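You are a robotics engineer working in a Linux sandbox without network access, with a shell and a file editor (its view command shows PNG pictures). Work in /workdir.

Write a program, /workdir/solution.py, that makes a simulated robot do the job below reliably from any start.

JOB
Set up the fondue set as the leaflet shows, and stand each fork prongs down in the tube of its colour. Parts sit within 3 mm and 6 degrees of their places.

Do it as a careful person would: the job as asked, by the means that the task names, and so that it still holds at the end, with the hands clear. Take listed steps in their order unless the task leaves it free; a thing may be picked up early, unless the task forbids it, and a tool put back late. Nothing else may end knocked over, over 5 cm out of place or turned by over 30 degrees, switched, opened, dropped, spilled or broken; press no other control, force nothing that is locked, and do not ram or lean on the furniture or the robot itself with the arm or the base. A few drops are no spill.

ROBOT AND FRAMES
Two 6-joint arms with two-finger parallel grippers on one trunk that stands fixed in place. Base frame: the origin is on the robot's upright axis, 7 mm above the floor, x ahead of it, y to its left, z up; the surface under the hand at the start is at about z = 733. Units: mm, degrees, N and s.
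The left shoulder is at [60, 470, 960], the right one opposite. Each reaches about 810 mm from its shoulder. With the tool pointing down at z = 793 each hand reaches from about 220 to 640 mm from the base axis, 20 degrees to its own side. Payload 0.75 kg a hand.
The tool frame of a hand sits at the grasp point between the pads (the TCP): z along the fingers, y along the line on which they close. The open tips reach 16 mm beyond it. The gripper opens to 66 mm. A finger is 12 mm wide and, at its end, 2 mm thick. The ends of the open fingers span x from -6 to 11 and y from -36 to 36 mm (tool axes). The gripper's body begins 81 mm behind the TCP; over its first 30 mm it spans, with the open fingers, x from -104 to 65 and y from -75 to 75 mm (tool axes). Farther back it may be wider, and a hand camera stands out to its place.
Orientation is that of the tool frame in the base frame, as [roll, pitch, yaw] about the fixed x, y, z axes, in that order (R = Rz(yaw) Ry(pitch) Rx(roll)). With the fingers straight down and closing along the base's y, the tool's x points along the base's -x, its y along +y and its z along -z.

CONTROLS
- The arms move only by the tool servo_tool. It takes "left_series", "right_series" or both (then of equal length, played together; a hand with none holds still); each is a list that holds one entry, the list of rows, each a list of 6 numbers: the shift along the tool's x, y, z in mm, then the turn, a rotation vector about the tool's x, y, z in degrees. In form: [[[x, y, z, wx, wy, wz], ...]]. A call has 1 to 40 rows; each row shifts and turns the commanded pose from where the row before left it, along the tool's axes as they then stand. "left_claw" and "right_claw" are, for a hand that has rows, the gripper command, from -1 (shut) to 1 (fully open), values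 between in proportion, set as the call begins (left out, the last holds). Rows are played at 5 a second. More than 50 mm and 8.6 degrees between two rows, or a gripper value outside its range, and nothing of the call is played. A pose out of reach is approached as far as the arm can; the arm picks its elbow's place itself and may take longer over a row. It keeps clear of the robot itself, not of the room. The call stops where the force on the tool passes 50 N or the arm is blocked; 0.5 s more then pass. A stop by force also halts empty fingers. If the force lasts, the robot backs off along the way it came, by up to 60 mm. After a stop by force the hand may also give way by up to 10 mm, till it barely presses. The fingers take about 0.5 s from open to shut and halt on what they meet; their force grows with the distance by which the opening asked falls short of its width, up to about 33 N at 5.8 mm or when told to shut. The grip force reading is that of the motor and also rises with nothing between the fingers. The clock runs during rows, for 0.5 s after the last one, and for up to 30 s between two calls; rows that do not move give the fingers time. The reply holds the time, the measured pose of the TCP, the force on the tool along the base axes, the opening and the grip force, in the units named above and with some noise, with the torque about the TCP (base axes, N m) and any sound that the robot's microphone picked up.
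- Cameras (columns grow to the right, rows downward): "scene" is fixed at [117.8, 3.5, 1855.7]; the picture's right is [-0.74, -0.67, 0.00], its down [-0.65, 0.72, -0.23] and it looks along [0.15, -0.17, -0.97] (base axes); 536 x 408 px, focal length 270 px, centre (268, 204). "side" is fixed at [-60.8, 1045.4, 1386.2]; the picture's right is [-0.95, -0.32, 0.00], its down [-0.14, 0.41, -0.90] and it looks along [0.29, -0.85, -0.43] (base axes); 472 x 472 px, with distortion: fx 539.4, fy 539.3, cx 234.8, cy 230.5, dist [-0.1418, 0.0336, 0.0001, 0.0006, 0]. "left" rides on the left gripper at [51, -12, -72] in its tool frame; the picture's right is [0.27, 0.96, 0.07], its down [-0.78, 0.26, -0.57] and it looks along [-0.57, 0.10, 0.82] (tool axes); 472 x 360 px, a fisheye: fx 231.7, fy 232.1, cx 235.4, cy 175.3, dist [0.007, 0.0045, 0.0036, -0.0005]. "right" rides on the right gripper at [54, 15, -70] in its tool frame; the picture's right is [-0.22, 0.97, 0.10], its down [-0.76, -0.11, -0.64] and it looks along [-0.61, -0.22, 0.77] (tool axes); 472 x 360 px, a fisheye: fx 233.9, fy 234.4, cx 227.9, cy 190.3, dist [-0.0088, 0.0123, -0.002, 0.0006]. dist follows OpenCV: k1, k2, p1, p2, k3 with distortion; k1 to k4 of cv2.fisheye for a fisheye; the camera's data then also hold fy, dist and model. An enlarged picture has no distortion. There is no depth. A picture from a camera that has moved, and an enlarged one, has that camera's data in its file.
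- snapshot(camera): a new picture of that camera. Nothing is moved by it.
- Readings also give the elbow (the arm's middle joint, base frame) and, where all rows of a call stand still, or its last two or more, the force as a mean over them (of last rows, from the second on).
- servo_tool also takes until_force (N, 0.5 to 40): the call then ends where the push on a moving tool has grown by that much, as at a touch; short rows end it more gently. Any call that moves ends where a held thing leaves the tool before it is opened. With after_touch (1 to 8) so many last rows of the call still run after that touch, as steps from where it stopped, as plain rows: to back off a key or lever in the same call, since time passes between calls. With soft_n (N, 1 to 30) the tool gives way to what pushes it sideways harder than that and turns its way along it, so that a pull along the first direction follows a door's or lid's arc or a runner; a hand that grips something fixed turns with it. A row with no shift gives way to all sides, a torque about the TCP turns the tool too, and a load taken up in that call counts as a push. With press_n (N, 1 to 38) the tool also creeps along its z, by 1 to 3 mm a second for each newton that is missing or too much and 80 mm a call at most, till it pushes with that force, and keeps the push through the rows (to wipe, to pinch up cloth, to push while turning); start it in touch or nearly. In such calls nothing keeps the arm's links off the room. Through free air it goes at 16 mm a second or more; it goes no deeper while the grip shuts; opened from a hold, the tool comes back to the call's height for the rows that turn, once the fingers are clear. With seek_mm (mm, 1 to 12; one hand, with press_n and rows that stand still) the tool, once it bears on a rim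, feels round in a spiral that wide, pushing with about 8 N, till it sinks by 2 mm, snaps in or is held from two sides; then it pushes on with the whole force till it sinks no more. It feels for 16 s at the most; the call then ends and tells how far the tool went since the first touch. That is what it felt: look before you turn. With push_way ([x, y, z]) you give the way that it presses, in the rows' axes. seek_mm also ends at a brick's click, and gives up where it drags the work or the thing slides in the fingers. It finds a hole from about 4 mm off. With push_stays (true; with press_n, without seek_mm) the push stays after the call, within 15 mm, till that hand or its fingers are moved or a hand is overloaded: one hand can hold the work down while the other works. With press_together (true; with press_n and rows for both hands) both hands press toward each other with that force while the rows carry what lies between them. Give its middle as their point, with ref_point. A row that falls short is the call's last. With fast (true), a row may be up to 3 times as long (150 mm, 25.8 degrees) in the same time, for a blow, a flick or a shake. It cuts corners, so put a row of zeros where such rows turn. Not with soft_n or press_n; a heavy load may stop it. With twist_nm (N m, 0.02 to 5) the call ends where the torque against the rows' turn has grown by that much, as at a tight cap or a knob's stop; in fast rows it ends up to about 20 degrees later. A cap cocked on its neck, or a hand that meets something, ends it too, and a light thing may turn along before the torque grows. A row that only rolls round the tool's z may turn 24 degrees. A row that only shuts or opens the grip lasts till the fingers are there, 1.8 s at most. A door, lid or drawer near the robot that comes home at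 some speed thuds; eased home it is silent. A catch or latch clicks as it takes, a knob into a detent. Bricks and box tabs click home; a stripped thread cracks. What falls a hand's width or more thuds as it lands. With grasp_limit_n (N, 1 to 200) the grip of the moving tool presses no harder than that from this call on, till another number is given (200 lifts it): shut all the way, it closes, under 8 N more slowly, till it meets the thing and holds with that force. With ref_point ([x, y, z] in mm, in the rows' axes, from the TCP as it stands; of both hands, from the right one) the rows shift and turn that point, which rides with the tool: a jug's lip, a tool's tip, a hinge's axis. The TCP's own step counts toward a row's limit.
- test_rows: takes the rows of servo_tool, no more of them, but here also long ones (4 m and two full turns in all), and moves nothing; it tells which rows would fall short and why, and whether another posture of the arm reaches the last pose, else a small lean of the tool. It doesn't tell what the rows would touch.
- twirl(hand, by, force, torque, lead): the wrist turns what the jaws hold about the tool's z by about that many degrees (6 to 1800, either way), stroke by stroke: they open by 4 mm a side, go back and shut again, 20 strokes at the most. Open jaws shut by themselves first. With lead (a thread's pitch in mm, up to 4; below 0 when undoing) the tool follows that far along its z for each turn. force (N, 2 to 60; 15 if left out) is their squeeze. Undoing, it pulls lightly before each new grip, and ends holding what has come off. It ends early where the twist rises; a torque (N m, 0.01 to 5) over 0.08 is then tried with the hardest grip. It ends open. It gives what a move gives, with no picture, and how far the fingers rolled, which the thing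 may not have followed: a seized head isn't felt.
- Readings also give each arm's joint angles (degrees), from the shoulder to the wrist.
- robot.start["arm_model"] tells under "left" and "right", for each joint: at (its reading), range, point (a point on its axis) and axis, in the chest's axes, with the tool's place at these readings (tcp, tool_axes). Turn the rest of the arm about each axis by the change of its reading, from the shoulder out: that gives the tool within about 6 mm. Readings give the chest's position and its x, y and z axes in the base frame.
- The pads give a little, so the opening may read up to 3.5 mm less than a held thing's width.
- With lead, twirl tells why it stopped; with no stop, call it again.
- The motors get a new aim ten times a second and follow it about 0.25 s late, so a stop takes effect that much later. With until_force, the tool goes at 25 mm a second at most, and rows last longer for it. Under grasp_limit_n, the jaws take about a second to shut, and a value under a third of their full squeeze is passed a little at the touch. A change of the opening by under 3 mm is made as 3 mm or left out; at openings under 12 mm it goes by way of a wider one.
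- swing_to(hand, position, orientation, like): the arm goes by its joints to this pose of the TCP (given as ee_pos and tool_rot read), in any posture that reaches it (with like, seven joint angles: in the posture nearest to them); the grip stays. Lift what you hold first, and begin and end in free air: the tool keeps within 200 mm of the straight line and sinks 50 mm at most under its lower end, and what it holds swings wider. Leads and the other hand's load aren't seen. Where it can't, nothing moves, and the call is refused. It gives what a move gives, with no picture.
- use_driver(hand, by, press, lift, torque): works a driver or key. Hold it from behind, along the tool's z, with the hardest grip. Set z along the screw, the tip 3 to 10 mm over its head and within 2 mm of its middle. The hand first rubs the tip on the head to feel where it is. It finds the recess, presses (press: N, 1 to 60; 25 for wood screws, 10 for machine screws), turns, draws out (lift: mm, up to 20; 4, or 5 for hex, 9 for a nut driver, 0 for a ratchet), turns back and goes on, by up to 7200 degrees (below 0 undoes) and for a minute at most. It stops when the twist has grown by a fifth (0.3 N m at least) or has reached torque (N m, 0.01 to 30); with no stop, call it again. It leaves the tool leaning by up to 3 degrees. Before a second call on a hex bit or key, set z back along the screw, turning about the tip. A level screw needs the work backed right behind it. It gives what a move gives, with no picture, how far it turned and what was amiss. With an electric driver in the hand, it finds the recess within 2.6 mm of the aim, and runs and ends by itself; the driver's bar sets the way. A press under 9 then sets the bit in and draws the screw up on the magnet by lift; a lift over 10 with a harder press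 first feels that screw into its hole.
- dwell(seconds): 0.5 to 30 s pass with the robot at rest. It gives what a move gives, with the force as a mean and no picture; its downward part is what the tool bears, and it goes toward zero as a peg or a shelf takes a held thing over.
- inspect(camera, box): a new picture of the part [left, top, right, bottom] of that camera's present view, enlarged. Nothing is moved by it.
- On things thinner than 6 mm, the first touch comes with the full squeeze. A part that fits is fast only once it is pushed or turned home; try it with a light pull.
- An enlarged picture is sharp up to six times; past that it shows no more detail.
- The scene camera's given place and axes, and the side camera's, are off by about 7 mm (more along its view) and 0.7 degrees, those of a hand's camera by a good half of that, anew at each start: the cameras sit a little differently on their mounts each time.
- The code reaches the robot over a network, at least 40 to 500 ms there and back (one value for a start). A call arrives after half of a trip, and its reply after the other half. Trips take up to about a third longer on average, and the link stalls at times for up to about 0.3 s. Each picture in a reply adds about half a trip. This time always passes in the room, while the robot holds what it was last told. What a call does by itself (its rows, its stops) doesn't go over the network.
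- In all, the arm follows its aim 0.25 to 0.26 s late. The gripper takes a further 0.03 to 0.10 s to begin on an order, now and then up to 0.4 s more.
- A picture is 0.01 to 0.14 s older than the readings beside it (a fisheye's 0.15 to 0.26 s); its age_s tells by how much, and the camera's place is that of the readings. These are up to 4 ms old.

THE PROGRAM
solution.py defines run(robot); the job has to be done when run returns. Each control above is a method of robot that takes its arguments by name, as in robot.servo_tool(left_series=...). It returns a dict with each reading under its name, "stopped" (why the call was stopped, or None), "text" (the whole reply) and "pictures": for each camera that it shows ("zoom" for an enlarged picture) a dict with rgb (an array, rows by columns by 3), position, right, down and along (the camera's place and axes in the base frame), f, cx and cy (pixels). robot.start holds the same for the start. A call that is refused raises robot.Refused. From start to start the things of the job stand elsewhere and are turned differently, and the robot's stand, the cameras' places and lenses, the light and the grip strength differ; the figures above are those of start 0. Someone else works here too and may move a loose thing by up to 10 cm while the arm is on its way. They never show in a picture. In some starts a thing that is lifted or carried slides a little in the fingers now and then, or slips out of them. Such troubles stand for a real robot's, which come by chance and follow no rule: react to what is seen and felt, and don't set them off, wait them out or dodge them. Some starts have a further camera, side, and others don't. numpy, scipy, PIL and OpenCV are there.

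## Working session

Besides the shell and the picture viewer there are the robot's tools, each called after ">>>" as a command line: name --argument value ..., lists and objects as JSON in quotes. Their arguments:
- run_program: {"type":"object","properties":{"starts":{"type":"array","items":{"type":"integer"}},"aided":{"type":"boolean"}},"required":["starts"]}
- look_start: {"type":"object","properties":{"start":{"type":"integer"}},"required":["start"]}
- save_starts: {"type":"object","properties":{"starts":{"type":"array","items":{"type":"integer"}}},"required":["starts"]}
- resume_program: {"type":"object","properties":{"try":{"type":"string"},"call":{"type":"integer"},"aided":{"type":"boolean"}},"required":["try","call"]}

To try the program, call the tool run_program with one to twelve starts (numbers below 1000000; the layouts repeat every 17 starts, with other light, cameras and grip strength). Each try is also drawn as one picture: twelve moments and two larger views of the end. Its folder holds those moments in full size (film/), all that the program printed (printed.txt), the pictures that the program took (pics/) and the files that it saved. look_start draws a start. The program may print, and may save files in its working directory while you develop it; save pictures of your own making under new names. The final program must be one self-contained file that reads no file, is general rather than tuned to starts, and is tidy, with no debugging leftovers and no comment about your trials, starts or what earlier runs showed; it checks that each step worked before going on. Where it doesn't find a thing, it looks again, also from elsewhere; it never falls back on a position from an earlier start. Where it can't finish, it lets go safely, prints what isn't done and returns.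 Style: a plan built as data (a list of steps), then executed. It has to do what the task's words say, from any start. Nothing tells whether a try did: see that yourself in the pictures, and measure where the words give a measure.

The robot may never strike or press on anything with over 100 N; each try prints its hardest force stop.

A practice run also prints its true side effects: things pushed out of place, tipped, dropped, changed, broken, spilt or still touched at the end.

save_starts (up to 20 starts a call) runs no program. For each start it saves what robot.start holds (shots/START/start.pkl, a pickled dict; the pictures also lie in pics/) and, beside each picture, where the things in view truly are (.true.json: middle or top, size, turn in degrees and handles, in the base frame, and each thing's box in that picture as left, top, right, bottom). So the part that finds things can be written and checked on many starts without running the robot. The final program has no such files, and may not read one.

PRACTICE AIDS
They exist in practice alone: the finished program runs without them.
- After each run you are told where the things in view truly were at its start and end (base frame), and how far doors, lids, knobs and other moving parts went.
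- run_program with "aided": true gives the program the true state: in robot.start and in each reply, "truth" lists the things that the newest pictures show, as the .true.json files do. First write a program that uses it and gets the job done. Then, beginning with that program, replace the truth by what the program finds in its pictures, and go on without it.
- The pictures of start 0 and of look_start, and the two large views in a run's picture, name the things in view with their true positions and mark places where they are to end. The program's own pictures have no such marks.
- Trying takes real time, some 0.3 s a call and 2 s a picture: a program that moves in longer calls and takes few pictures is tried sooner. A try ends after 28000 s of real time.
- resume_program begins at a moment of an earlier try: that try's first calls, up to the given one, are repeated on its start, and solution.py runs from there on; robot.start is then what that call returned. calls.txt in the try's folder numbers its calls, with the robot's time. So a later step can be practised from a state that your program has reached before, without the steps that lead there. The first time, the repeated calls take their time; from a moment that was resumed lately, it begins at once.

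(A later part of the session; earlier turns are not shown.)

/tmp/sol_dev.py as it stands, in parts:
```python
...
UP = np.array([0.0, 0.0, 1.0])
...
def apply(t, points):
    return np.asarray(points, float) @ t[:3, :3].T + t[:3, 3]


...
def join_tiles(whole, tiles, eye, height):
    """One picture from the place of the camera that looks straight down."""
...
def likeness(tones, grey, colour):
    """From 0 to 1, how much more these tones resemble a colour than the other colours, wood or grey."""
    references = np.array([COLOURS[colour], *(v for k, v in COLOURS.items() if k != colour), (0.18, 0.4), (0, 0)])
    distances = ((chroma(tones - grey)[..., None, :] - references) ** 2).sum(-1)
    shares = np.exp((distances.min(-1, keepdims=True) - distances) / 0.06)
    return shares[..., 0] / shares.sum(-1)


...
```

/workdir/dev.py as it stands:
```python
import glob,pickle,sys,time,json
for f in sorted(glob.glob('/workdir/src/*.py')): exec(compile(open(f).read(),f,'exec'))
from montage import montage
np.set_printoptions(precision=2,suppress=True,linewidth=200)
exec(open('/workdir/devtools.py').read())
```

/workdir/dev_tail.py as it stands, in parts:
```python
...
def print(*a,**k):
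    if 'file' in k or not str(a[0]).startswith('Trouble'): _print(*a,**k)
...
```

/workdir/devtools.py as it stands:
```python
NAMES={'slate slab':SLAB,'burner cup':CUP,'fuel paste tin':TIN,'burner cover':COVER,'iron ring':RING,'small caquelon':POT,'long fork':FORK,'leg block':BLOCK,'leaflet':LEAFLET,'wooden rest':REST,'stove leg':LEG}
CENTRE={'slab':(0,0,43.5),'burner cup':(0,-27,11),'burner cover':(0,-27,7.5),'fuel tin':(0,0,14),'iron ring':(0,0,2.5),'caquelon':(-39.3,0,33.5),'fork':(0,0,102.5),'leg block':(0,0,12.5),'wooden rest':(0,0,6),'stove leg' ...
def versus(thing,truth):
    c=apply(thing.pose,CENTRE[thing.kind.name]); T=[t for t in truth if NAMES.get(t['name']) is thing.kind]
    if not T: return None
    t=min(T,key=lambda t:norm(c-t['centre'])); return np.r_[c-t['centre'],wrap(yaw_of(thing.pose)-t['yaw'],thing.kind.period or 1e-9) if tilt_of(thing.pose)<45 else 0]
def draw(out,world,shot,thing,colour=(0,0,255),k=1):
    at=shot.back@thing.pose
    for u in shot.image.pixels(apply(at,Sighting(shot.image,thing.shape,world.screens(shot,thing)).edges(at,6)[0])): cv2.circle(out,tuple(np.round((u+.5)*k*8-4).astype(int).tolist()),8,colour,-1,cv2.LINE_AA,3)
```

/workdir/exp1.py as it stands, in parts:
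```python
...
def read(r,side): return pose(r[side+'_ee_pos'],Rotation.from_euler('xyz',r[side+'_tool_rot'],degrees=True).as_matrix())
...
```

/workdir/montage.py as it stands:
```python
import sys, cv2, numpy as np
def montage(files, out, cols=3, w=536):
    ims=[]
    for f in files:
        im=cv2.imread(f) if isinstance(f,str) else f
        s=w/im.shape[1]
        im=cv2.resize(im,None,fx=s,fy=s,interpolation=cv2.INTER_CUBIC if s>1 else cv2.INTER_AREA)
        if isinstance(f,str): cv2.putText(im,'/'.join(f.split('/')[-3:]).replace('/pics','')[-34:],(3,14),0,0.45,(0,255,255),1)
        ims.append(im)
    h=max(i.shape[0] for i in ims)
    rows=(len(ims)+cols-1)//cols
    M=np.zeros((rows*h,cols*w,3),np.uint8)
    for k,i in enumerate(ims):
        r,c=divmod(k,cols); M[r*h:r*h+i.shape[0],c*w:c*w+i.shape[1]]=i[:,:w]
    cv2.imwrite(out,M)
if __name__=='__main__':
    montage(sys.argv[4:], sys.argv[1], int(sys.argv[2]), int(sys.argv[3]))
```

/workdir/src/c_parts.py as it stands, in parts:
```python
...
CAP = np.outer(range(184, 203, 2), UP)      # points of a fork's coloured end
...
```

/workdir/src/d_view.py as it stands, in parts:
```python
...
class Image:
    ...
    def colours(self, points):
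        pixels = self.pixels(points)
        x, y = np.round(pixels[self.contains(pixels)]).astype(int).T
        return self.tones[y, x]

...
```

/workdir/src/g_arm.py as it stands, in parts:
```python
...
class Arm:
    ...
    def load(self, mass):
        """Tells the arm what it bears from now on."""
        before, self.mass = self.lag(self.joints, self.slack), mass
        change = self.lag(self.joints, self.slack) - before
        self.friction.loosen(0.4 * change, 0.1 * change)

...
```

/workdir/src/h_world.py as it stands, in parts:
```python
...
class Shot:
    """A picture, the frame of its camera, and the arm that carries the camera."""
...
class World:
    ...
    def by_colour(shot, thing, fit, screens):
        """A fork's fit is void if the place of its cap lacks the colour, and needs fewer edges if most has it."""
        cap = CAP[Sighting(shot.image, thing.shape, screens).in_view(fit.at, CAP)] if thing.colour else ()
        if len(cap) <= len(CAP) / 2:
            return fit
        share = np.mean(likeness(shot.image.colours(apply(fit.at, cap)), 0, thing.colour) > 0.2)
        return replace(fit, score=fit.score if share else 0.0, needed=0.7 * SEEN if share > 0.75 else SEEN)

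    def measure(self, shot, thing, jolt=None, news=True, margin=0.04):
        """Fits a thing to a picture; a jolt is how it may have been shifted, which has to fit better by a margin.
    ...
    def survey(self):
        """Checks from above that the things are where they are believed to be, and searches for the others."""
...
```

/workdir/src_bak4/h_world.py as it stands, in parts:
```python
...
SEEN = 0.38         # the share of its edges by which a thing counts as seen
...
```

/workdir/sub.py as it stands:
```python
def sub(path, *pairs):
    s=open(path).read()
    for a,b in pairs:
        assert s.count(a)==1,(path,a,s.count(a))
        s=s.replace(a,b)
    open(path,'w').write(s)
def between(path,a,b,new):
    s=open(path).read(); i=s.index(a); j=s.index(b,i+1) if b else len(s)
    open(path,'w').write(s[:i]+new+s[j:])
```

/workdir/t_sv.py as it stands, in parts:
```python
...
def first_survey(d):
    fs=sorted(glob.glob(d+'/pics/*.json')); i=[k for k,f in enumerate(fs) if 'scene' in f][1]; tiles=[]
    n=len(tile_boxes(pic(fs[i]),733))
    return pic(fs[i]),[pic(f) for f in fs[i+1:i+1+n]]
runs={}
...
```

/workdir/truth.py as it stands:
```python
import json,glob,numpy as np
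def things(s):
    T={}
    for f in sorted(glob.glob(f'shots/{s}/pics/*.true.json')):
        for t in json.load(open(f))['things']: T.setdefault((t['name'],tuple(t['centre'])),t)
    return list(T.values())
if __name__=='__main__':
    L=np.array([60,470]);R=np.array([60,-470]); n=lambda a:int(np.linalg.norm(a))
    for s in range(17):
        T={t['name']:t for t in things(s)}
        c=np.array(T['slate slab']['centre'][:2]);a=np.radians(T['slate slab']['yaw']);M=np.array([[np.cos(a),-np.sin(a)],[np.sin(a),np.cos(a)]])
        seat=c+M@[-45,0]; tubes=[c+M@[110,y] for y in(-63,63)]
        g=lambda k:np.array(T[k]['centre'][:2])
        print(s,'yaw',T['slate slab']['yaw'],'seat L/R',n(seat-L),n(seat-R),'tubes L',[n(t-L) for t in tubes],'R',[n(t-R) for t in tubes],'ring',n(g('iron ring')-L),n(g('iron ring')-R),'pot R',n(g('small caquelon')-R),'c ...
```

```bash
cd /workdir && cat t_st.py && cat dev_tail.py | head -150 && ls runs/061_start117 | grep state
```

```text
exec(open('dev.py').read())
def load(run,call):
    st=pickle.load(open(f'runs/{run}/start.pkl','rb'))
    class R: start=st; Refused=KeyError
    k=Worker(R); w=k.world; S=pickle.load(open(f'runs/{run}/state{call}.pkl','rb'))
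    fr=[w.table,w.overhead]+w.things+[f for a in w.arms for f in(a.base,a.hand,a.camera)]
    for f,(p,n,s) in zip(fr,S['frames']):
        if not isinstance(f.parent,Arm): f.parent=None if p is None else fr[p]
        f.nominal=n; f.seated=s
    w.belief.mean,w.belief.covariance=S['mean'],S['cov']; k.planner.ground=S['ground']
    for a,d in zip(w.arms,S['arms']): a.joints,a.opening,a.claw,a.parked=d['joints'],d['opening'],d['claw'],d['parked']; a.held=None if d['held'] is None else fr[d['held']]
    return k,w

# ======== dev instrumentation ========
import time, traceback, pickle, os
np.set_printoptions(precision=1,suppress=True,linewidth=200)
LOG=open('log.txt','w'); G={'truth':[], 'n':0,'clock':0,'t0':time.time(),'call':0,'shots':[]}
def log(*a): print('%5.0f #%d'%(G['clock'],G['call']),*a,file=LOG,flush=True)
def watch(n):
    w=G.get('w'); T={t['name']:t for t in G['truth']}
    for name,th in ((('burner cover',w.cover),('burner cup',w.cup),('small caquelon',w.pot),('slate slab',w.cup)) if w else ()):
        if not th.seated: G.pop(name,None)
        elif name in T:
            p=np.r_[T[name]['centre'],T[name]['yaw']]
            if name in G and np.abs(p-G[name]).sum()>0: log('SHIFT',name,p-G[name],n,'since',G[name+'#'])
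            G[name]=p; G[name+'#']=G['call']
class Spy:
    def __init__(s,r): s.r=r; s.start=r.start; s.Refused=r.Refused
    def __getattr__(s,n):
        def f(**k):
            r=getattr(s.r,n)(**k); G['call']+=1; G['clock']=r.get('clock',G['clock']); G['reply']=r
            if r.get('truth'): G['truth']=r['truth']; watch(n)
            if r.get('stopped'): log('STOPPED',*[r[s+k] for s in('left','right') if s in r['stopped'] for k in('_wrist_force','_joint angles','_opening')])
            for line in r.get('text','').split('\n'):
                if any(w in line.lower() for w in('sound','thud','click','heard')): log('SOUND',line[:150])
            return r
        return f
def wrapm(cls,name,after=None,before=None):
    old=getattr(cls,name)
    def new(*a,**k):
        if before: before(*a,**k)
        r=old(*a,**k)
        if after: after(r,*a,**k)
        return r
    setattr(cls,name,staticmethod(new) if isinstance(cls.__dict__[name],staticmethod) else new)
def sd(w,a,b): return np.sqrt(np.diag(w.belief.doubt(a,b)))
def _pre(w,shot,thing,jolt=None,news=True,margin=0): G['pre']=shot.back@thing.pose
def _meas(fit,w,shot,thing,jolt=None,news=True,margin=0):
    G["w"]=w
    if not shot.arm and jolt is None and (thing.parent is w.table or thing.parent is w.slab and fit.length>600): return
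    if not hasattr(shot,'n'): G['n']+=1; shot.n=G['n']; shot.out=np.ascontiguousarray((255*(shot.image.rgb[...,::-1]/255.)**.7).astype('u1'))
    if not shot.arm:
        mv=gap(G['pre'],shot.back@thing.pose); G.setdefault('top',[]).append('%s%s %.2f/%d%s'%(thing.name.split()[-1 if not thing.colour else 0][:4],'*'*thing.seated,fit.score,fit.length,' MOVED %.1f %.1f'%mv if sum(mv)>.01 else ''))
        draw(shot.out,w,shot,thing,(0,0,255) if fit.good else (255,0,255)); return
    c=shift(*thing.shape.middle); d=unstep(inverse(G['pre']@c)@fit.at@c)
    log('   pic',shot.n,thing.name,'score %.2f len %d'%(fit.score,fit.length),'d',d,'' if fit.good else 'MISS')
    if fit.length>0:
        draw(shot.out,w,shot,thing,(0,0,255) if fit.good else (255,0,255)); cv2.imwrite('o%03d.jpg'%shot.n,shot.out,[1,85])
    if KEEP and shot.arm: G['shots'].append(dict(n=shot.n,name=thing.name,kind=thing.kind.name,pic=dict(rgb=shot.image.rgb,f=shot.image.f,cx=shot.image.centre[0]+.5,cy=shot.image.centre[1]+.5),at=shot.back@thing.pose,pre=G['pre'],score=fit.score,hand=shot.back@shot.arm.hand.pose,opening=shot.arm.opening,held=shot.arm.held is thing,table=shot.back@w.table.pose,others=[(t.kind.name,shot.back@t.pose) for t in w.others(thing)]))
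KEEP=False
wrapm(World,'measure',_meas,_pre)
def true_rel(w,thing):
    """truth of a thing (nearest of its kind) relative to the true slab, next to the belief"""
    T=G['truth']; sl=[t for t in T if t['name']=='slate slab']; c=apply(thing.pose,CENTRE[thing.kind.name]); C=[t for t in T if NAMES.get(t['name']) is thing.kind]
    if sl: G['slab']=flat(*sl[0]['centre'],sl[0]['yaw'])@shift(z=-43.5)
    if not C or 'slab' not in G: return ''
    t=min(C,key=lambda t:norm(c-t['centre'])); rel=apply(inverse(G['slab']),t['centre'])
    return 'true %s yaw %.0f tilt %s belief-true %s'%(rel,wrap(t['yaw']-yaw_of(G['slab'])),t['tilt'],apply(inverse(w.slab.pose),c)-rel)
def _look(r,w,arm,points,things,most=2):
    th=things[-1][0]; log('  ',th.name,'tilt %.1f'%tilt_of(th.pose),true_rel(w,th),*(['inhand',th.local[:3,3],'sd',sd(w,th,w.slab)[:3]] if th is arm.held and th.kind is FORK else []))
wrapm(World,'look',_look)
wrapm(World,'find',lambda r,w,sh,se,th:log('find',th.name,(th.middle,round(tilt_of(th.pose)),true_rel(w,th)) if th.located else 'NOT FOUND'))
def _srv(shot,w):
    log('survey',', '.join(G.pop('top',[])))
    if hasattr(shot,'n'): cv2.imwrite('s%03d.jpg'%shot.n,shot.out,[1,80])
wrapm(World,'survey',_srv)
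def _ins(r,k,step): log('DONE',step.part.name,'error %.2f'%step.error(),unstep(inverse(step.place)@step.part.local),true_rel(k.world,step.part))
wrapm(Worker,'install',_ins)
wrapm(Worker,'find_mount',lambda f,k,arm:log('mount' if f else 'NOMOUNT',k.world.belief.mean[arm.camera.index]))
wrapm(Worker,'calibrate',lambda r,k,arm:log('calib',arm.side,'off',k.world.belief.mean[arm.offsets],'base',k.world.belief.mean[arm.base.index],'cam',k.world.belief.mean[arm.camera.index],'sd',sd(k.world,arm.hand,k.world.slab)))
wrapm(Planner,'move_for',lambda m,p,th,*a,**k:log('MOVE',th.name,m.arm.side,'cost %.1f'%m.cost,'grasp',[g is m.grasp for g in th.kind.grasps].index(True),'final' if m.spot is None else apply(m.spot,th.shape.middle),'DRAG'*bool(m.track),'real %.0f'%(time.time()-G['t0'])))
def _str(r,arm,tool,*a,**k): log('     straight err',arm.hand.pose[:3,3]-tool[:3,3],'%.1f'%gap(arm.hand.pose,tool)[1],'open',arm.opening)
wrapm(Arm,'straight',_str)
def _crp(r,arm,tool,point,*a,**k): log('     creep err',apply(arm.hand.pose,point)-apply(tool,point),'%.1f'%gap(arm.hand.pose,tool)[1],'sl',''.join('-0+'[int(round(v))+1] for v in arm.slack),'open',arm.opening)
wrapm(Arm,'creep',_crp)
wrapm(Arm,'grip',lambda r,arm,o,*a,**k:log('   grip',o,'->',arm.opening,G['reply'][arm.side+'_grip_force']))
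G['moves']=[]
wrapm(Arm,'regain',None,lambda arm:log('REGAIN',arm.side,arm.friction.mean.T.ravel()))
def _fb(arm,path,free=True): G['mv']=dict(side=arm.side,q0=arm.joints.copy(),goal=path[-1],rows=len(path),free=free,s0=arm.slack.copy())
def _fa(r,arm,path,free=True):
    fr=chain(arm.joints); lev=np.zeros(6)
    if arm.held and arm.mass: m=apply(fr[-1]@arm.held.local,arm.held.shape.middle); lev=np.array([np.cross(m-f[:3,3],UP)@f[:3,k] for f,k in zip(fr,JOINT_AXES)])
    G['moves'].append(dict(G['mv'],q=arm.joints.copy(),cmd=arm.command.copy(),slack=arm.slack.copy(),held=arm.held.kind.name if arm.held and arm.mass else '',lev=lev,F=np.r_[G['reply'][arm.side+'_wrist_force'],G['reply'][arm.side+'_moment']],call=G['call']))
wrapm(Arm,'follow',_fa,_fb)
wrapm(Worker,'travel',lambda r,k,arm,tool:log('   travel',arm.side,'err',arm.hand.pose[:3,3]-tool[:3,3],'q',np.round(arm.joints).astype(int),'open',arm.opening))
wrapm(Worker,'entered',lambda r,th,t,d:log('   entered',r,'%.1f %.1f'%(apply(th.pose-t,th.kind.sole)[:,2].max(),norm(apply(th.pose-t,d*UP)[:2]))))
wrapm(Arm,'sink',lambda r,arm,tool,point,*a:log('   sink',arm.offset(tool,point)))
wrapm(Arm,'hover',lambda r,arm,tool,point,h,*a,**k:log('   hover',h,arm.offset(tool,point)))
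_init=Trouble.__init__
def dump(w,name):
    fr=[w.table,w.overhead]+w.things+[f for a in w.arms for f in(a.base,a.hand,a.camera)]; ix=lambda f:next((i for i,g in enumerate(fr) if g is f),None)
    pickle.dump(dict(mean=w.belief.mean,cov=w.belief.covariance,frames=[(ix(f.parent),f.nominal,getattr(f,'seated',0)) for f in fr],arms=[dict(joints=a.joints,opening=a.opening,claw=a.claw,parked=a.parked,held=ix(a.held)) for a in w.arms],ground=G.get('ground')),open(name,'wb'))
wrapm(Planner,'mark_ground',lambda r,p:G.update(ground=p.ground))
def _ti(s,*a):
    log('TROUBLE',*a); _init(s,*a)
    if 'w' in G: dump(G['w'],'state%d.pkl'%G['call'])
Trouble.__init__=_ti
_run=run
def run(robot):
    pickle.dump({k:v for k,v in robot.start.items()},open('start.pkl','wb'))
    try: (experiment if 'experiment' in globals() else _run)(Spy(robot))
    except Exception: log(traceback.format_exc()); print(traceback.format_exc()[-160:])
    final(); log('END real %.0f'%(time.time()-G['t0']))
    pickle.dump(G['moves'],open('moves.pkl','wb'))
    if KEEP: pickle.dump(G['shots'],open('shots.pkl','wb'))
_print=print
def print(*a,**k):
    if 'file' in k or not str(a[0]).startswith('Trouble'): _print(*a,**k)
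_mk=make_plan
def make_plan(w,t): G['plan']=_mk(w,t); return G['plan']
def final():
    w=G.get('w')
    for st in G.get('plan',[]):
        if st.part: log('FINAL',st.part.name,'tries',st.tries,'error %.2f'%st.error(),true_rel(w,st.part))
wrapm(Planner,'hoist',lambda h,p,arm:len(h)>1 and log('HOIST',h[1][:3,3]-h[0][:3,3],'burden %.1f'%burden(arm.joints,arm.mass)))
wrapm(Arm,'ease',lambda r,arm,tool,point,*a:log('   ease',arm.offset(tool,point)))
def _mc(r,shot,fork,fit,screens):
    if fit.good!=r.good: log('COLOUR',fork.colour,r.good,'score %.2f'%fit.score,'hand' if shot.arm else 'top')
wrapm(World,'by_colour',_mc)
state223.pkl
state979.pkl
state994.pkl
```

```bash
cd /workdir && ls *.py *.sh | tr '\n' ' '; echo; cat dev.py | head -40; grep -l "top_shot\|join_tiles" *.py; ls runs | wc -l; ls runs/061_start117/pics | head -20; df -h . | tail -1
```

```text
build.sh calib1.py calib2.py calib3.py calib4.py calib5.py calib6.py calib7.py cov.sh cy.sh cy2.sh dev.py dev_tail.py devtools.py exp1.py exp2.py exp_head.py fin.sh fing.py fing2.py fric.py grip0.py leaf.py lg.sh montage.py of.sh offers.py ortho0.py picks.py rawpic.py shapes_dev.py show.sh solution.py sub.py t2.py t_115.py t_a.py t_bz.py t_ce.py t_cn.py t_col.py t_cv.py t_df.py t_div.py t_dp.py t_dr.py t_edges.py t_el.py t_fd.py t_fe.py t_fk.py t_fr.py t_g.py t_head.py t_ho.py t_hov.py t_j.py t_j2.py t_lay.py t_lift.py t_lo.py t_m2.py t_m3.py t_map.py t_mem.py t_mount.py t_mv.py t_plan.py t_pot.py t_q.py t_q2.py t_rd.py t_ring.py t_rp.py t_rq.py t_rr.py t_rs.py t_sag.py t_sag2.py t_sat.py t_sc.py t_see.py t_sl.py t_ss.py t_st.py t_stop.py t_sv.py t_top.py t_tq.py t_tw.py t_v.py t_vis.py t_why.py tab.py truth.py x_8.py x_carry.py x_carry2.py x_cock.py x_ctl.py x_drag.py x_flat.py x_force.py x_fork.py x_inj.py x_keep.py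 x_modes.py x_mount.py x_pot.py x_probe.py x_ring.py x_ring2.py x_str.py x_sync.py x_tip.py x_views.py 
import glob,pickle,sys,time,json
for f in sorted(glob.glob('/workdir/src/*.py')): exec(compile(open(f).read(),f,'exec'))
from montage import montage
np.set_printoptions(precision=2,suppress=True,linewidth=200)
exec(open('/workdir/devtools.py').read())
solution.py
t2.py
t_col.py
t_sv.py
t_top.py
229
000_left.json
000_left.png
000_right.json
000_right.png
000_scene.json
000_scene.png
000_side.json
000_side.png
004_scene.json
004_scene.png
005_zoom.json
005_zoom.png
006_zoom.json
006_zoom.png
007_zoom.json
007_zoom.png
008_zoom.json
008_zoom.png
009_zoom.json
009_zoom.png
/dev/vda        252G   12G   70G  14% /
```

```bash
cd /workdir && cat t_col.py; echo ------; cat t_sv.py; echo -----; cat t_top.py; ls runs | tail -25
```

```text
exec(open('dev.py').read())
import truth
def chroma(t): return np.array([t[...,0]-t[...,1],(t[...,0]+t[...,1])/2-t[...,2]]).T
for k,c in COLOURS.items(): print(k,chroma(np.log(np.array(c)+30.)))
ims=[]
for s in (7,9,14,15):
    d=pickle.load(open(f'runs/009_start{s}/log.pkl','rb')); sc=d['start']['pictures']['scene']; eye=camera_pose(sc)
    im=join_tiles(sc,d['tiles'],eye,735); table=inverse(eye@im.turned)
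    T=truth.things(s); sl=[t for t in T if t['name']=='slate slab'][0]; z=sl['foot_top_z'][0]
    f=Sighting(im,SLAB.shape).fit(table@flat(*sl['centre'][:2],z,sl['yaw']),loose((10,10,10,.5,.5,2))); S=f.at
    grey=np.median(im.colours(apply(S,[[x,y,15] for x in range(30,80,5) for y in range(-60,60,10)])),0); print(s,'grey',np.exp(grey)-30,chroma(grey))
    print('  tubes',[chroma(np.median(im.colours(apply(S@t,[polar(8.2,a,72)[:3,3] for a in range(0,360,20)])),0)-grey) for t in TUBES])
    for t in T:
        if t['name']=='long fork':
            at=table@flat(*t['centre'],t['yaw'])@turn(1,-90)@shift(z=-102.5); f=Sighting(im,FORK.shape).fit(at,loose((1,8,8,2,.1,.1),shift(z=130)))
            print('  fork %.2f'%f.score,[chroma(np.median(im.colours(apply(f.at,[[6,y+o,zz] for y in(-2,0,2) for zz in Z])),0)-grey) for o,Z in((0,range(185,200,3)),(0,range(135,170,5)),(15,range(135,200,5)))])
    r=[t for t in T if t['name']=='iron ring'][0]; u=im.pixels(apply(table,r['centre'])).astype(int); ims.append(im.rgb[u[1]-110:u[1]+110,u[0]-110:u[0]+110,::-1].copy())
    print([t for t in T if t['name'] in('wooden rest','iron ring','leaflet')])
montage(ims,'v/m.png',4,440)
------
exec(open('dev.py').read())
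import truth,os,re
def pic(f):
    d=json.load(open(f)); d['rgb']=cv2.imread(f[:-4]+'png')[...,::-1]; return d
def first_survey(d):
    fs=sorted(glob.glob(d+'/pics/*.json')); i=[k for k,f in enumerate(fs) if 'scene' in f][1]; tiles=[]
    n=len(tile_boxes(pic(fs[i]),733))
    return pic(fs[i]),[pic(f) for f in fs[i+1:i+1+n]]
runs={}
for d in sorted(glob.glob('runs/0[2-9]*_start*')):
    if os.path.exists(d+'/start.pkl') and len(glob.glob(d+'/pics/*scene.json'))>1: runs[int(d.split('start')[1])]=d
if __name__=='__main__':
  for s,d in sorted(runs.items())[int(sys.argv[1])::2]:
    class R: start=pickle.load(open(d+'/start.pkl','rb'))
    w=World(R); sc,tiles=first_survey(d); shot=Shot(join_tiles(sc,tiles,w.overhead.pose,733),w.overhead); w.top_shot=lambda:shot
    for a in w.arms: a.parked=True
    F=[]; out=[]; f0=Sighting.fit; fd=w.find
    def fit(self,*a,**k): r=f0(self,*a,**k); F.append(r); return r
    Sighting.fit=fit
    def find(shot,search,th):
        F.clear(); fd(shot,search,th)
        if not th.located: out.append('%s NONE'%th.name); return
        b=max(F,key=lambda f:f.score); o=max([f.score for f in F if norm(apply(f.at-b.at,th.shape.middle)[:2])>15]+[0]); T=[t for t in truth.things(s%17) if NAMES.get(t['name']) is th.kind]
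        e=min([norm(np.array(t['centre'][:2])-apply(th.pose,CENTRE[th.kind.name])[:2]) for t in T]) if T and th.kind is not LEAFLET else 0
        if th.kind is BLOCK or e>25: out.append('%s %.2f/%.2f%s'%(th.name[-8:],b.score,o,' WRONG %d'%e if e>25 else ''))
    w.find=find; w.survey(); Sighting.fit=f0
    print(s,'; '.join(out),flush=True)
-----
exec(open('dev.py').read())
import truth
ims=[]
for s in (7,9,14,15):
    d=pickle.load(open(f'runs/009_start{s}/log.pkl','rb')); sc=d['start']['pictures']['scene']
    class R: start=d['start']
    w=World(R); t=time.time(); shot=Shot(join_tiles(sc,d['tiles'],w.overhead.pose,733),w.overhead)
    ab=w.absorb; S=[]
    w.absorb=lambda sh,th,f:(S.append('%s %.2f/%d'%(th.name,f.score,f.length)),ab(sh,th,f))
    w.survey(shot); print(s,time.time()-t,w.table.pose[2,3],S,[(k,v[1,3]) for k,v in w.tube_colours(shot).items()])
    out=shot.image.rgb[...,::-1].copy()
    for th in w.things:
        if th.located: draw(out,w,shot,th)
        else: print('   missing',th.name)
    print('  ',[np.round(versus(th,truth.things(s))).astype(int).tolist() for th in w.others() if versus(th,truth.things(s)) is not None])
    ims.append(np.ascontiguousarray(np.rot90(out)))
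    if w.leaflet.located:
        g=np.stack(np.meshgrid(np.arange(-220,220,.5),np.arange(110,-10,-.5),[0]),-1)[:,:,0]
        u=shot.image.pixels(apply(shot.back@w.leaflet.pose@turn(0,62),g)); o=cv2.remap(shot.image.rgb[...,::-1].copy(),u.astype('f4'),None,cv2.INTER_CUBIC)
        cv2.rectangle(o,((59+220)*2,(110-82)*2),((168+220)*2,(110-13)*2),(0,0,255)); cv2.rectangle(o,(20,-5),(860,220),(0,0,255)); ims[-1]=o
montage(ims,'v/m.png',2,880)
056_start116
056_start74
057_start105
057_start114
057_start66
057_start74
058_start114
058_start66
058_start74
059_start114
059_start72
060_start105
060_start113
060_start114
060_start116
061_start114
061_start115
061_start117
061_start118
061_start119
061_start120
061_start121
061_start123
061_start124
061_start125
```

```bash
cd /workdir && grep -n "def fork_shape" -A10 src/c_parts.py; cat > t_cap.py <<'E'
import sys
argv=sys.argv; __name__='x'
exec(open('t_sv.py').read())
H=np.outer(range(150,175,4),UP)
for s,d in sorted(runs.items())[int(argv[1])::2]:
    class R: start=pickle.load(open(d+'/start.pkl','rb'))
    w=World(R); sc,tiles=first_survey(d); shot=Shot(join_tiles(sc,tiles,w.overhead.pose,733),w.overhead); w.top_shot=lambda:shot
    for a in w.arms: a.parked=True
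    try: w.survey()
    except Exception as e: print(s,e); continue
    out=[]
    for f in w.forks:
        if not f.located: out.append(f.colour[0]+' NONE'); continue
        fit=w.measure(shot,f,news=False); at=fit.at
        c=likeness(shot.image.colours(apply(at,CAP)),0,f.colour); h=likeness(shot.image.colours(apply(at,H)),0,f.colour)
        out.append('%s sc%.2f cap25%% %.2f handle %.2f'%(f.colour[0],fit.score,np.percentile(c,25),np.median(h)))
    print(s,' | '.join(out),flush=True)
E
(timeout 560 python3 t_cap.py 0 > cap0.txt 2>&1 & timeout 560 python3 t_cap.py 1 > cap1.txt 2>&1; wait); cat cap0.txt cap1.txt | wc -l; cat cap0.txt cap1.txt | python3 -c "
import sys,re,numpy as np
D={}
for l in sys.stdin:
    for m in re.finditer(r'(\w) sc([\d.]+) cap25% ([\d.]+) handle ([\d.]+)',l): D.setdefault(m[1],[]).append((int(l.split()[0]),*map(float,m.groups()[1:])))
np.set_printoptions(precision=2,suppress=True,linewidth=200)
for k,v in D.items():
    v=np.array(v); print(k,len(v),'cap pct',np.percentile(v[:,2],[0,5,25,50]),'handle',np.percentile(v[:,3],[50,75,95,100]),'diff',np.percentile(v[:,2]-v[:,3],[0,5,25,50]))
    print('  low score',v[v[:,1]<.42].tolist())
"; grep NONE cap?.txt | cut -c1-200
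```

```text
77:def fork_shape(angle):
78-    """A fork whose prongs are turned by this angle against the faces of its handle."""
79-    long, at = ((0, 4), (1, 5), (2, 6), (3, 7)), turn(2, angle)
80-    return Shape(Block((-6, -6, 180), (6, 6, 205), fillet=2), Block((-6, -6, 125), (6, 6, 180), fillet=2),
81-                 Round(HERE, 38, 125, 2, edges="flank bottom"),
82-                 Wedge((30, -4, 4, -0.9, 0.9), (40, -2, 2, -0.9, 0.9), long, at),
83-                 Wedge((26, -1.5, 1.5, -0.9, 0.9), (30, -1.5, 1.5, -0.9, 0.9), ((0, 1), (2, 3)), at),
84-                 *[Wedge((0, 3.2, 3.5, -0.9, 0.9), (30, 1.25, 4, -0.9, 0.9), (*long, (1, 2)), at @ turn(2, half))
85-                   for half in (0, 180)], clarity=0.82)
86-
87-
32
r 32 cap pct [0.99 1.   1.   1.  ] handle [0.03 0.04 0.11 0.12] diff [0.88 0.89 0.96 0.97]
  low score []
y 32 cap pct [0.71 0.83 0.98 0.99] handle [0.25 0.37 0.5  0.62] diff [0.38 0.5  0.63 0.72]
  low score []
g 32 cap pct [0.83 0.89 0.96 0.97] handle [0. 0. 0. 0.] diff [0.83 0.89 0.96 0.97]
  low score []
b 32 cap pct [0.68 0.95 0.98 0.99] handle [0. 0. 0. 0.] diff [0.68 0.95 0.98 0.99]
  low score []
```

```bash
cd /workdir && grep -H "COLOUR" runs/*/log.txt | awk '{split($1,a,"/"); print a[2], $(NF-4), $(NF-3), $NF}' | sort | uniq -c | sort -k1,1nr | head -50
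```

```text
     16 045_start66 0.43 10 top
     14 045_start66 0.44 10 top
     10 045_start66 10 [2.2 top
      9 045_start66 0.45 10 top
      7 053_start74 10 [1.3 top
      7 061_start117 red True top
      6 045_start66 0.46 10 top
      6 053_start74 0.60 10 top
      5 053_start74 0.59 10 top
      5 056_start110 blue False top
      4 045_start64 0.45 10 top
      4 045_start66 10 [2.3 top
      4 045_start66 10 [2.4 top
      4 053_start74 0.58 10 top
      4 061_start114 blue True hand
      4 061_start114 yellow True top
      4 061_start117 red False hand
      3 045_start66 0.48 10 top
      3 047_start66 0.66 10 top
      3 048_start66 10 [2.1 top
      3 054_start93 0.59 10 top
      2 046_start66 0.65 10 top
      2 053_start74 10 [1.4 top
      2 054_start84 0.61 10 top
      2 054_start91 0.64 10 top
      2 056_start101 green True hand
      2 056_start101 yellow True hand
      2 061_start124 yellow True top
      1 045_start61 0.74 9 hand
      1 045_start64 0.43 10 top
      1 045_start66 0.47 10 top
      1 045_start68 0.42 10 top
      1 045_start68 0.69 10 hand
      1 046_start66 0.66 10 top
      1 050_start66 0.66 10 top
      1 053_start70 0.53 10 hand
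      1 053_start70 0.84 10 hand
      1 053_start70 0.89 10 hand
      1 053_start70 10 [-1.8 hand
      1 053_start70 10 [-2.2 hand
      1 053_start77 0.83 10 hand
      1 053_start77 0.86 10 hand
      1 054_start84 0.60 10 top
      1 054_start91 0.59 10 hand
      1 054_start91 0.65 10 top
      1 055_start98 0.44 10 top
      1 055_start99 0.91 10 hand
      1 055_start99 0.95 10 hand
      1 056_start101 blue True hand
      1 056_start112 red True hand
```

```bash
cd /workdir && cp -r src src_bak16 && python3 - <<'E'
from sub import sub
sub('src/h_world.py',
('''"""A fork's fit is void if the place of its cap lacks the colour, and needs fewer edges if most has it."""''',
 '''"""A fork's fit is void if the place of its cap lacks the colour, and needs fewer edges if that stands out."""'''),
('''        share = np.mean(likeness(shot.image.colours(apply(fit.at, cap)), 0, thing.colour) > 0.2)
        return replace(fit, score=fit.score if share else 0.0, needed=0.7 * SEEN if share > 0.75 else SEEN)
''','''        on_cap, on_handle = (likeness(shot.image.colours(apply(fit.at, points)), 0, thing.colour)
                             for points in (cap, cap - 30 * UP))
        stands_out = np.mean(on_cap > np.median([0, *on_handle]) + 0.2) > 0.75
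        return replace(fit, score=fit.score if on_cap.max() > 0.2 else 0.0, needed=0.7 * SEEN if stands_out else SEEN)
'''))
E
awk 'length>120{print FILENAME": "FNR}' src/*.py; cat src/g_arm.py
```

```text
# ---------------------------------------------------------------------------
# The arms: kinematics, the shape of a hand, and moves that allow for soft joints
# ---------------------------------------------------------------------------

UPPER_ARM, UPPER_BEND, FOREARM, WRIST = 305.8, 11.27, 300.0, 199.7
JOINT_AXES = (2, 1, 1, 2, 1, 2)
JOINT_LIMITS = np.array([[-130, -65, 28, -160, 12, -166], [130, 67, 160, 160, 118, 166]])
JOINT_COMFORT = np.array([[-70, -35, 55, -70, 35, -115], [70, 52, 135, 70, 95, 115]])
TOLERANCES = np.array([0.5, 0.5, 0.8, 0.45, 0.45, 0.45])    # of a fine move, along and round the base axes

# By how many degrees the joints trail their commands.
DROOP = np.array([0, -0.11, 0, 0, 0, 0])
FRICTION = np.array([0.2, 0.54, 0.22, 0.1, 0.15, 0.15])
SAG = np.array([0, 0.145, 0.073, 0.55, 0.3, 0])             # for each N m of the arm's own weight
COMPLIANCE = np.array([0.7, 0.68, 0.5, 2.0, 0.6, 9.2])      # for each N m of a load


def chain(q):
    """The frames of the six joints and of the tool, from the shoulder."""
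    links = (turn(2, q[0]), turn(1, q[1] + UPPER_BEND), shift(z=UPPER_ARM) @ turn(1, q[2] - UPPER_BEND),
             shift(z=FOREARM) @ turn(2, q[3]), turn(1, q[4]), turn(2, q[5]), shift(z=WRIST))
    return np.array(list(itertools.accumulate(links, np.matmul)))


def solve(tools):
    """Joint angles for tool poses given from the shoulder; out of reach, the elbow is straight."""
    wrist = tools[..., :3, 3] - WRIST * tools[..., :3, 2]
    heading, out = np.arctan2(wrist[..., 1], wrist[..., 0]), np.hypot(wrist[..., 0], wrist[..., 1])
    cosine = np.clip(((wrist ** 2).sum(-1) - UPPER_ARM ** 2 - FOREARM ** 2) / (2 * UPPER_ARM * FOREARM), -1, 1)
    elbow = np.arccos(cosine)
    lean = np.arctan2(out, wrist[..., 2]) - np.arctan2(FOREARM * np.sin(elbow), UPPER_ARM + FOREARM * cosine)
    ahead = np.stack([np.cos(heading), np.sin(heading), 0 * heading], -1)
    c, s = np.cos(lean + elbow)[..., None], np.sin(lean + elbow)[..., None]
    m = np.stack([c * ahead - s * UP, np.cross(UP, ahead), s * ahead + c * UP], -2) @ tools[..., :3, :3]
    q = [heading, lean, elbow, np.arctan2(m[..., 1, 2], m[..., 0, 2]), np.arccos(np.clip(m[..., 2, 2], -1, 1)),
         np.arctan2(m[..., 2, 1], -m[..., 2, 0])]
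    return np.degrees(np.stack(q, -1)) + [0, -UPPER_BEND, UPPER_BEND, 0, 0, 0]


def strain(q, slack=0.0):
    """Zero in easy postures, 4 for each joint at its limit, and infinite beyond that and the slack."""
    over = np.maximum((q[..., None, :] - JOINT_COMFORT) / (JOINT_LIMITS - JOINT_COMFORT), 0).max(-2)
    allowed = ((q >= JOINT_LIMITS[0] - slack) & (q <= JOINT_LIMITS[1] + slack)).all(-1)
    return np.where(allowed, 4 * (over ** 2).sum(-1), np.inf)


def burden(q, mass):
    """Zero until the arm stretches so far that its shoulder has hardly the strength to lift it and its load."""
    upper, fore, roll, pitch = np.radians([q[..., 1] + UPPER_BEND, q[..., 1] + q[..., 2], q[..., 3], q[..., 4]])
    elbow = UPPER_ARM * np.sin(upper)
    wrist = elbow + FOREARM * np.sin(fore)
    outward = np.sin(fore) * np.cos(pitch) + np.cos(fore) * np.sin(pitch) * np.cos(roll)
    torque = 0.00981 * (0.96 * elbow + 1.56 * wrist + 90 * outward + mass * (wrist + WRIST * outward + 30))
    return 1.6 * np.maximum(torque - 10.7, 0) ** 4


def torques(frames, point, mass, joints=6):
    """The torques with which the first joints bear a mass at a point."""
    levers = (np.cross(point - frames[:6, :3, 3], UP) * frames[range(6), :3, JOINT_AXES]).sum(1)
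    return 0.00981 * mass * levers * (np.arange(6) < joints)


HAND_BODY = (Wedge((-76, -22, 35, -75, 75), (-101, -22, 35, -75, 75)),
             Wedge((-101, -36, 30, -30, 30), (-150, -32, 30, -30, 30)),
             Wedge((-81, -110, -36, -28, 28), (-140, -110, -36, -28, 28)),
             Wedge((-62, 35, 68, -30, 30), (-105, 35, 72, -30, 30)))
ARM_RADIUS = 45.0
HAND = Shape(*HAND_BODY, Round(HERE, -WRIST - 30, -150, ARM_RADIUS))
LINK = Shape(Round(HERE, -FOREARM - 40, 0, ARM_RADIUS))
MOUNT = Shape(Block((-300, -640, 700), (180, 640, 831)), *[Round(shift(60, y), 831, 1000, 80) for y in (-470, 470)])


def finger_wedges(opening, tip, root, edges=()):
    """The two fingers between a section at their tip and one further back."""
    return [Wedge(*[(z, x0, x1, sign * (opening / 2 + y0), sign * (opening / 2 + y1))
                    for z, x0, x1, y0, y1 in (tip, root)], edges) for sign in (-1, 1)]


def seen_fingers(opening):
    """The fingers' ends as the camera on the same hand sees their edges."""
    return Shape(*finger_wedges(opening, (14.94, -1.24, 8.81, -0.16, 1.48), (-30, -18, 17.5, 4.54, 21.6),
                                ((0, 4), (1, 5), (2, 6), (0, 1))))


@functools.lru_cache(None)
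def whole_fingers(opening):
    middle = (-30, -18, 21, 3.5, 21.6)
    return Shape(*finger_wedges(opening, (FINGER_TIP, -2.7, 8.7, 0, 1.8), middle),
                 *finger_wedges(opening, middle, (-76, -25, 30, 4, 25)))


@functools.lru_cache(None)
def hand_points(opening):
    """Points on a hand, each with the room that it should be given."""
    solids = whole_fingers(opening).solids
    points = np.vstack([solid.surface(7 if solid in solids[:2] else 17) for solid in solids + HAND_BODY])
    return points, np.clip(0.15 * (FINGER_TIP - 8 - points[:, 2]), 0, 6)


class Trouble(Exception):
    """A step didn't go as planned."""


class NoWay(Trouble):
    """An arm can't get somewhere, and hasn't moved."""


class Friction:
    """For each joint, a filter of the middle and the half width of its lag, beyond what the model gives."""

    def __init__(self):
        self.mean, self.covariance = np.zeros((6, 2)), np.tile(np.diag([0.15, 0.1]) ** 2, (6, 1, 1))

    @property
    def plausible(self):
        """Whether the lag is no more than friction and load can explain."""
        return np.abs(self.mean).sum(1).max() < 1.5

    def loosen(self, middle, width):
        self.covariance[:, 0, 0] += np.square(middle)
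        self.covariance[:, 1, 1] += np.square(width)

    def lag(self, slack):
        return self.mean[:, 0] + slack * self.mean[:, 1]

    def spill(self, slack):
        return self.covariance[:, 0] + slack[:, None] * self.covariance[:, 1]

    def variance(self, slack):
        return (self.spill(slack) * np.c_[np.ones(6), slack]).sum(1)

    def learn(self, slack, miss, noise):
        spill = self.spill(slack)
        gain = spill * ((np.abs(slack) > 0.9) / (self.variance(slack) + noise ** 2))[:, None]
        self.mean += gain * miss[:, None]
        self.covariance -= gain[:, :, None] * spill[:, None]


class Arm:
    """One arm. As a frame, it is the tool's pose by the joint readings and their believed offsets."""

    def __init__(self, robot, belief, side):
        self.robot, self.belief, self.side = robot, belief, side
        self.sign = 1 if side == "left" else -1
        self.shoulder = shift(60, 470 * self.sign, 960)
        self.base = Frame(belief, None, self.shoulder, loose((8, 8, 2.5, 0.15, 0.15, 0.15)))
        self.offsets = belief.allot(6)
        belief.fade(self.offsets, np.diag([1.2, 0.5, 0.5, 3, 3, 3.5]) ** 2)
        self.wobble = loose((0.25, 0.25, 0.25, 0.08, 0.08, 0.08))
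        self.hand = Frame(belief, self, HERE, self.wobble)
        self.joints, self.opening, self.claw, self.held, self.mass = np.zeros(6), WIDEST, WIDEST, None, 0.0
        self.note(robot.start)
        self.lens = robot.start["pictures"][side]
        mount = inverse(self.shoulder @ chain(self.joints)[-1]) @ camera_pose(self.lens)
        self.camera = Frame(belief, self.hand, mount, loose((3, 3, 5, 0.5, 0.5, 0.5)))
        self.command, self.slack, self.friction = self.joints.copy(), np.zeros(6), Friction()
        self.parked, self.settled = False, True
        self.haste = 1.0            # the share of its full speed at which it travels
        self.source = None          # the frame in which, and the pose at which, it took up what it holds
        self.ceiling = -np.inf      # the height from which the hand came straight down to where it is

    def note(self, reply):
        """Takes the readings out of a reply."""
        rotation = Rotation.from_euler("xyz", reply[self.side + "_tool_rot"], degrees=True).as_matrix()
        self.note_tool(pose(reply[self.side + "_ee_pos"], rotation))
        self.opening = reply[self.side + "_opening"]

    def note_tool(self, tool):
        joints = solve(inverse(self.shoulder) @ tool)
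        self.belief.fade(self.hand.index, self.wobble, math.exp(-norm(joints - self.joints) / 20))
        self.joints = joints

    def frames(self):
        return self.base.pose @ chain(self.joints + self.belief.mean[self.offsets])

    @property
    def pose(self):
        return self.frames()[-1]

    @property
    def empty(self):
        """Whether the fingers have shut on nothing."""
        return self.opening < 1.2

    @property
    def pace(self):
        """The millimetres that it travels in a row."""
        return 36 * self.haste / (1 + 0.3 * bool(self.held) + 5 * self.mass)

    def slopes(self):
        slopes = self.base.slopes()
        slopes[:, self.offsets] = np.transpose([adjoint(f)[:, 3 + k] for f, k in zip(self.frames(), JOINT_AXES)])
        return slopes

    def joints_for(self, tools):
        """The readings at which the hand truly has these poses."""
        return solve(inverse(self.base.pose) @ tools @ inverse(self.hand.local)) - self.belief.mean[self.offsets]

    def allows(self, path):
        """Which postures are about within the joints' limits, or at least no farther beyond them than it is now."""
        low, high = np.minimum(JOINT_LIMITS[0] - 6, self.joints - 2), np.maximum(JOINT_LIMITS[1] + 6, self.joints + 2)
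        return ((path >= low) & (path <= high)).all(-1)

    def tool_at(self, joints):
        return self.base.pose @ chain(joints + self.belief.mean[self.offsets])[-1] @ self.hand.local

    def links_at(self, tools):
        """Points along the middle of the forearm and the wrist, for these poses of the hand."""
        heading, lean = np.radians(self.joints_for(tools)[..., :2] + [0, UPPER_BEND]).T
        elbows = self.shoulder[:3, 3] + UPPER_ARM * np.c_[np.sin(lean) * np.cos(heading),
                                                          np.sin(lean) * np.sin(heading), np.cos(lean)]
        wrists = tools[:, :3, 3] - WRIST * tools[:, :3, 2]
        return np.concatenate([np.linspace(elbows, wrists, 10, axis=1), (wrists + 35 * tools[:, :3, 2])[:, None]], 1)

    def body(self):
        """The fingers, the hand and the forearm, as shapes with their poses."""
        return [(whole_fingers(round(self.opening)), self.hand.pose), (HAND, self.hand.pose), (LINK, self.frames()[3])]

    def claim(self):
        """The room that the other arm leaves to this one: with a load, it may still go up or down."""
        heights = (-90, -45, 0, 45) if self.held else (0,)
        return [(shape, shift(z=z) @ place) for shape, place in self.body() for z in heights]

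    def fisheye(self, points):
        """The pixels of the hand's camera at which points of the base frame show."""
        seen = apply(inverse(self.camera.pose), points)
        angle = np.arctan2(np.hypot(seen[:, 0], seen[:, 1]), seen[:, 2])
        return unit(seen[:, :2]) * angle[:, None] * self.lens["f"] + [self.lens["cx"], self.lens["cy"]]

    def faces(self, points):
        """Which points, given in the tool's frame, lie in the field of the hand's camera."""
        pixels, size = self.fisheye(apply(self.hand.pose, points)), self.lens["rgb"].shape[1::-1]
        return ((pixels > 50) & (pixels < np.subtract(size, 50))).all(1)

    def lag(self, q, slack):
        """How far the command stands ahead of joints that are pushed forward (slack 1), back (-1) or not at all."""
        frames = chain(q)
        elbow, wrist, tool = frames[2, :3, 3], frames[4, :3, 3], frames[-1]
        own = (torques(frames, elbow / 2, 0.8, 2) + torques(frames, (elbow + wrist) / 2, 1.1, 3)
               + torques(frames, wrist + 90 * tool[:3, 2], 1.0))
        load = torques(frames, apply(tool @ self.held.local, self.held.shape.middle), self.mass) if self.held else 0
        friction = FRICTION + 0.07 * abs(own) + 0.3 * COMPLIANCE * abs(load)
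        return DROOP + SAG * own + COMPLIANCE * load + slack * friction + self.friction.lag(slack)

    def load(self, mass):
        """Tells the arm what it bears from now on."""
        before, self.mass = self.lag(self.joints, self.slack), mass
        change = self.lag(self.joints, self.slack) - before
        self.friction.loosen(0.4 * change, 0.1 * change)

    def swing(self, tool):
        """Goes by the joints to a pose as the readings give it."""
        q = solve(inverse(self.shoulder) @ tool)
        like = np.insert(q * [-self.sign, 1, 1, -self.sign, 1, -self.sign], 2, 0)
        angles = Rotation.from_matrix(tool[:3, :3]).as_euler("xyz", degrees=True)
        reply = self.robot.swing_to(hand=self.side, position=tool[:3, 3].tolist(), orientation=angles.tolist(),
                                    like=like.tolist())
        self.command, self.slack, self.friction, self.settled = q, np.sign(q - self.joints), Friction(), False
        self.note(reply)
        if reply["stopped"]:
            self.command = self.joints
            raise Trouble(f"the {self.side} arm was stopped ({reply['stopped']})")

    def regain(self):
        """Swings to where it is, which makes the command known again after a move that was cut short."""
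        self.friction = Friction()
        self.command = self.joints + self.lag(self.joints, np.zeros(6))
        with contextlib.suppress(Trouble, self.robot.Refused):
            self.swing(self.shoulder @ chain(self.command)[-1])
        self.slack = np.zeros(6)

    def play(self, commands, **options):
        """Sends joint commands as rows; a long step between two of them is split."""
        tools = [chain(self.command)[-1]]
        for before, after in zip([self.command, *commands], commands):
            distance, angle = gap(tools[-1], chain(after)[-1])
            count = int(max(distance / 45, angle / 7.5)) + 1
            tools += [chain(q)[-1] for q in np.linspace(before, after, count + 1)[1:]]
        moves = [inverse(a) @ b for a, b in zip(tools, tools[1:])]
        rows = [np.r_[move[:3, 3], to_rotvec(move)].tolist() for move in moves]
        options[self.side + "_claw"], self.settled = 2 * self.claw / WIDEST - 1, False
        for first in range(0, len(rows), 40):
            reply = self.robot.servo_tool(**{self.side + "_series": [rows[first:first + 40]]}, **options)
            self.note(reply)
            if reply["stopped"] or "out of reach" in reply["text"]:
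                self.haste = 0.7
                self.regain()
                raise Trouble(f"the {self.side} arm was stopped ({reply['stopped'] or 'out of reach'})")
        self.command = commands[-1]
        if self.held and self.empty:
            raise Trouble(f"the {self.held.name} has left the {self.side} hand")

    def follow(self, path, free=True):
        """Moves through joint readings, one for each row. In free air this teaches the friction
        of all joints; near a touch, only that of a shoulder that lifts."""
        slacks = np.clip(np.diff([self.joints, *path], axis=0) / 0.02, -1, 1)
        commands = [q + self.lag(q, slack) for q, slack in zip(path, slacks)]
        if np.abs(slacks[0] - self.slack)[:3].max() > 0.6:
            commands.insert(0, self.joints + self.lag(self.joints, 0.8 * slacks[0]))
        far = 1 - math.exp(-norm(path[-1] - self.joints) / 30)
        self.friction.loosen(0.04 + 0.1 * far, 0.01 + 0.03 * far)
        self.parked = False
        self.play(commands)
        self.slack = slacks[-1]
        telling = self.slack if free else np.minimum(self.slack, 0) * [0, 1, 0, 0, 0, 0]
        self.friction.learn(telling, self.command - self.joints - self.lag(self.joints, self.slack), 0.12 + 0.15 * far)

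    def straight(self, tool, pace=12.0, by_way_of=()):
        """Moves the hand in straight lines to a pose, by about so many millimetres a row."""
        corners, tools = [self.hand.pose, *by_way_of, tool], []
        for start, end in zip(corners, corners[1:]):
            distance, angle = gap(start, end)
            tools += [blend(start, end, share) for share in eased(int(max(distance / pace, angle / 3)) + 1)]
        path = self.joints_for(np.array(tools))
        if not self.allows(path).all():
            raise NoWay(f"the {self.side} arm can't go straight there")
        self.follow(path)

    def creep(self, tool, point, prices, free):
        """A short move that brings a point of the hand to its place. The three large joints never stop
        just where they should, so each one moves only if that is worth its price."""
        wanted, spot = self.joints_for(tool) - self.joints, apply(self.hand.pose, point)
        effects = np.transpose([np.r_[np.radians(np.cross(f[:3, k], spot - f[:3, 3])), f[:3, k]]
                                for f, k in zip(self.frames(), JOINT_AXES)]) / TOLERANCES[:, None]
        options, lifting = [], 25 * (self.mass * burden(self.joints, self.mass) > 1.3)
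        for moving in itertools.product((False, True), repeat=3):
            used, change = np.array([*moving, True, True, True]), np.zeros(6)
            change[used] = np.linalg.lstsq(effects[:, used], effects @ wanted, rcond=None)[0]
            price = np.dot(moving, prices) + lifting * (change[1] < 0)
            options.append((norm(effects @ (change - wanted)) ** 2 + price, moving, change))
        change = min(options, key=lambda option: option[:2])[2]
        self.follow(self.joints + eased(int(gap(self.hand.pose, tool)[0] / 3) + 1)[:, None] * change, free)

    def offset(self, tool, point):
        """How far a point of the hand is from where it would be at this pose."""
        return apply(self.hand.pose, point) - apply(tool, point)

    def hover(self, tool, point, height, tolerance, rounds=8, free=True):
        """Comes to rest at a height over a pose, within the tolerance sideways."""
        for prices in np.outer(1.3 ** np.arange(rounds), (1.8, 1.0, 3.0)):
            off = self.offset(tool, point)
            way = off[2] - height
            if norm(off[:2]) < tolerance and abs(way) < 1.5 and gap(self.hand.pose, tool)[1] < 0.6 + 0.6 * tolerance:
                break
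            short = way if abs(way) < 1.2 else 0.15 * way * (way > 10)
            self.creep(shift(z=height + short) @ tool, point, prices, free)

    def ease(self, tool, point, tolerance):
        """Slides a load along what it rests on: the aim leads by more and more until friction gives way."""
        aim = self.hand.pose
        for _ in range(6):
            off = self.offset(tool, point)[:2]
            if norm(off) < tolerance or norm(self.offset(aim, point)) > 5:
                break
            aim = shift(*-0.75 * off) @ aim
            self.creep(aim, point, (0, 1000, 1000), False)

    def sink(self, tool, point, floor=0.0):
        """Goes down to a height over a pose, or until it bears lightly on something; returns the height."""
        height, stalls, stride = self.offset(tool, point)[2], 0, 4.5
        while height > floor + 0.9 and stalls < 2:
            aim = max(height - stride, floor) - 2.5 * stalls
            self.creep(shift(z=aim) @ tool, point, (9, 0, 18), False)
            before, height = height, self.offset(tool, point)[2]
            if before - height < 0.3 * (before - aim):
                stalls += 1
            else:
                stalls, stride = 0, min(stride + 1.5, 10)
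        if stalls:
            self.relax()
        return height

    def relax(self):
        """Stops pushing."""
        self.follow([self.joints], free=False)

    def grip(self, opening, rows=3, **options):
        self.claw = float(np.clip(opening, 0, WIDEST))
        self.play([self.command] * rows, **options)


def eased(count):
    """Shares of a way, one for each row, that begin and end gently."""
    if count < 3:
        return np.arange(1, count + 1) / count
    speeds = np.minimum(np.minimum(np.arange(count + 2), np.arange(count + 2)[::-1]) + 0.6, 2.6)
    return np.cumsum(speeds) / speeds.sum()
```

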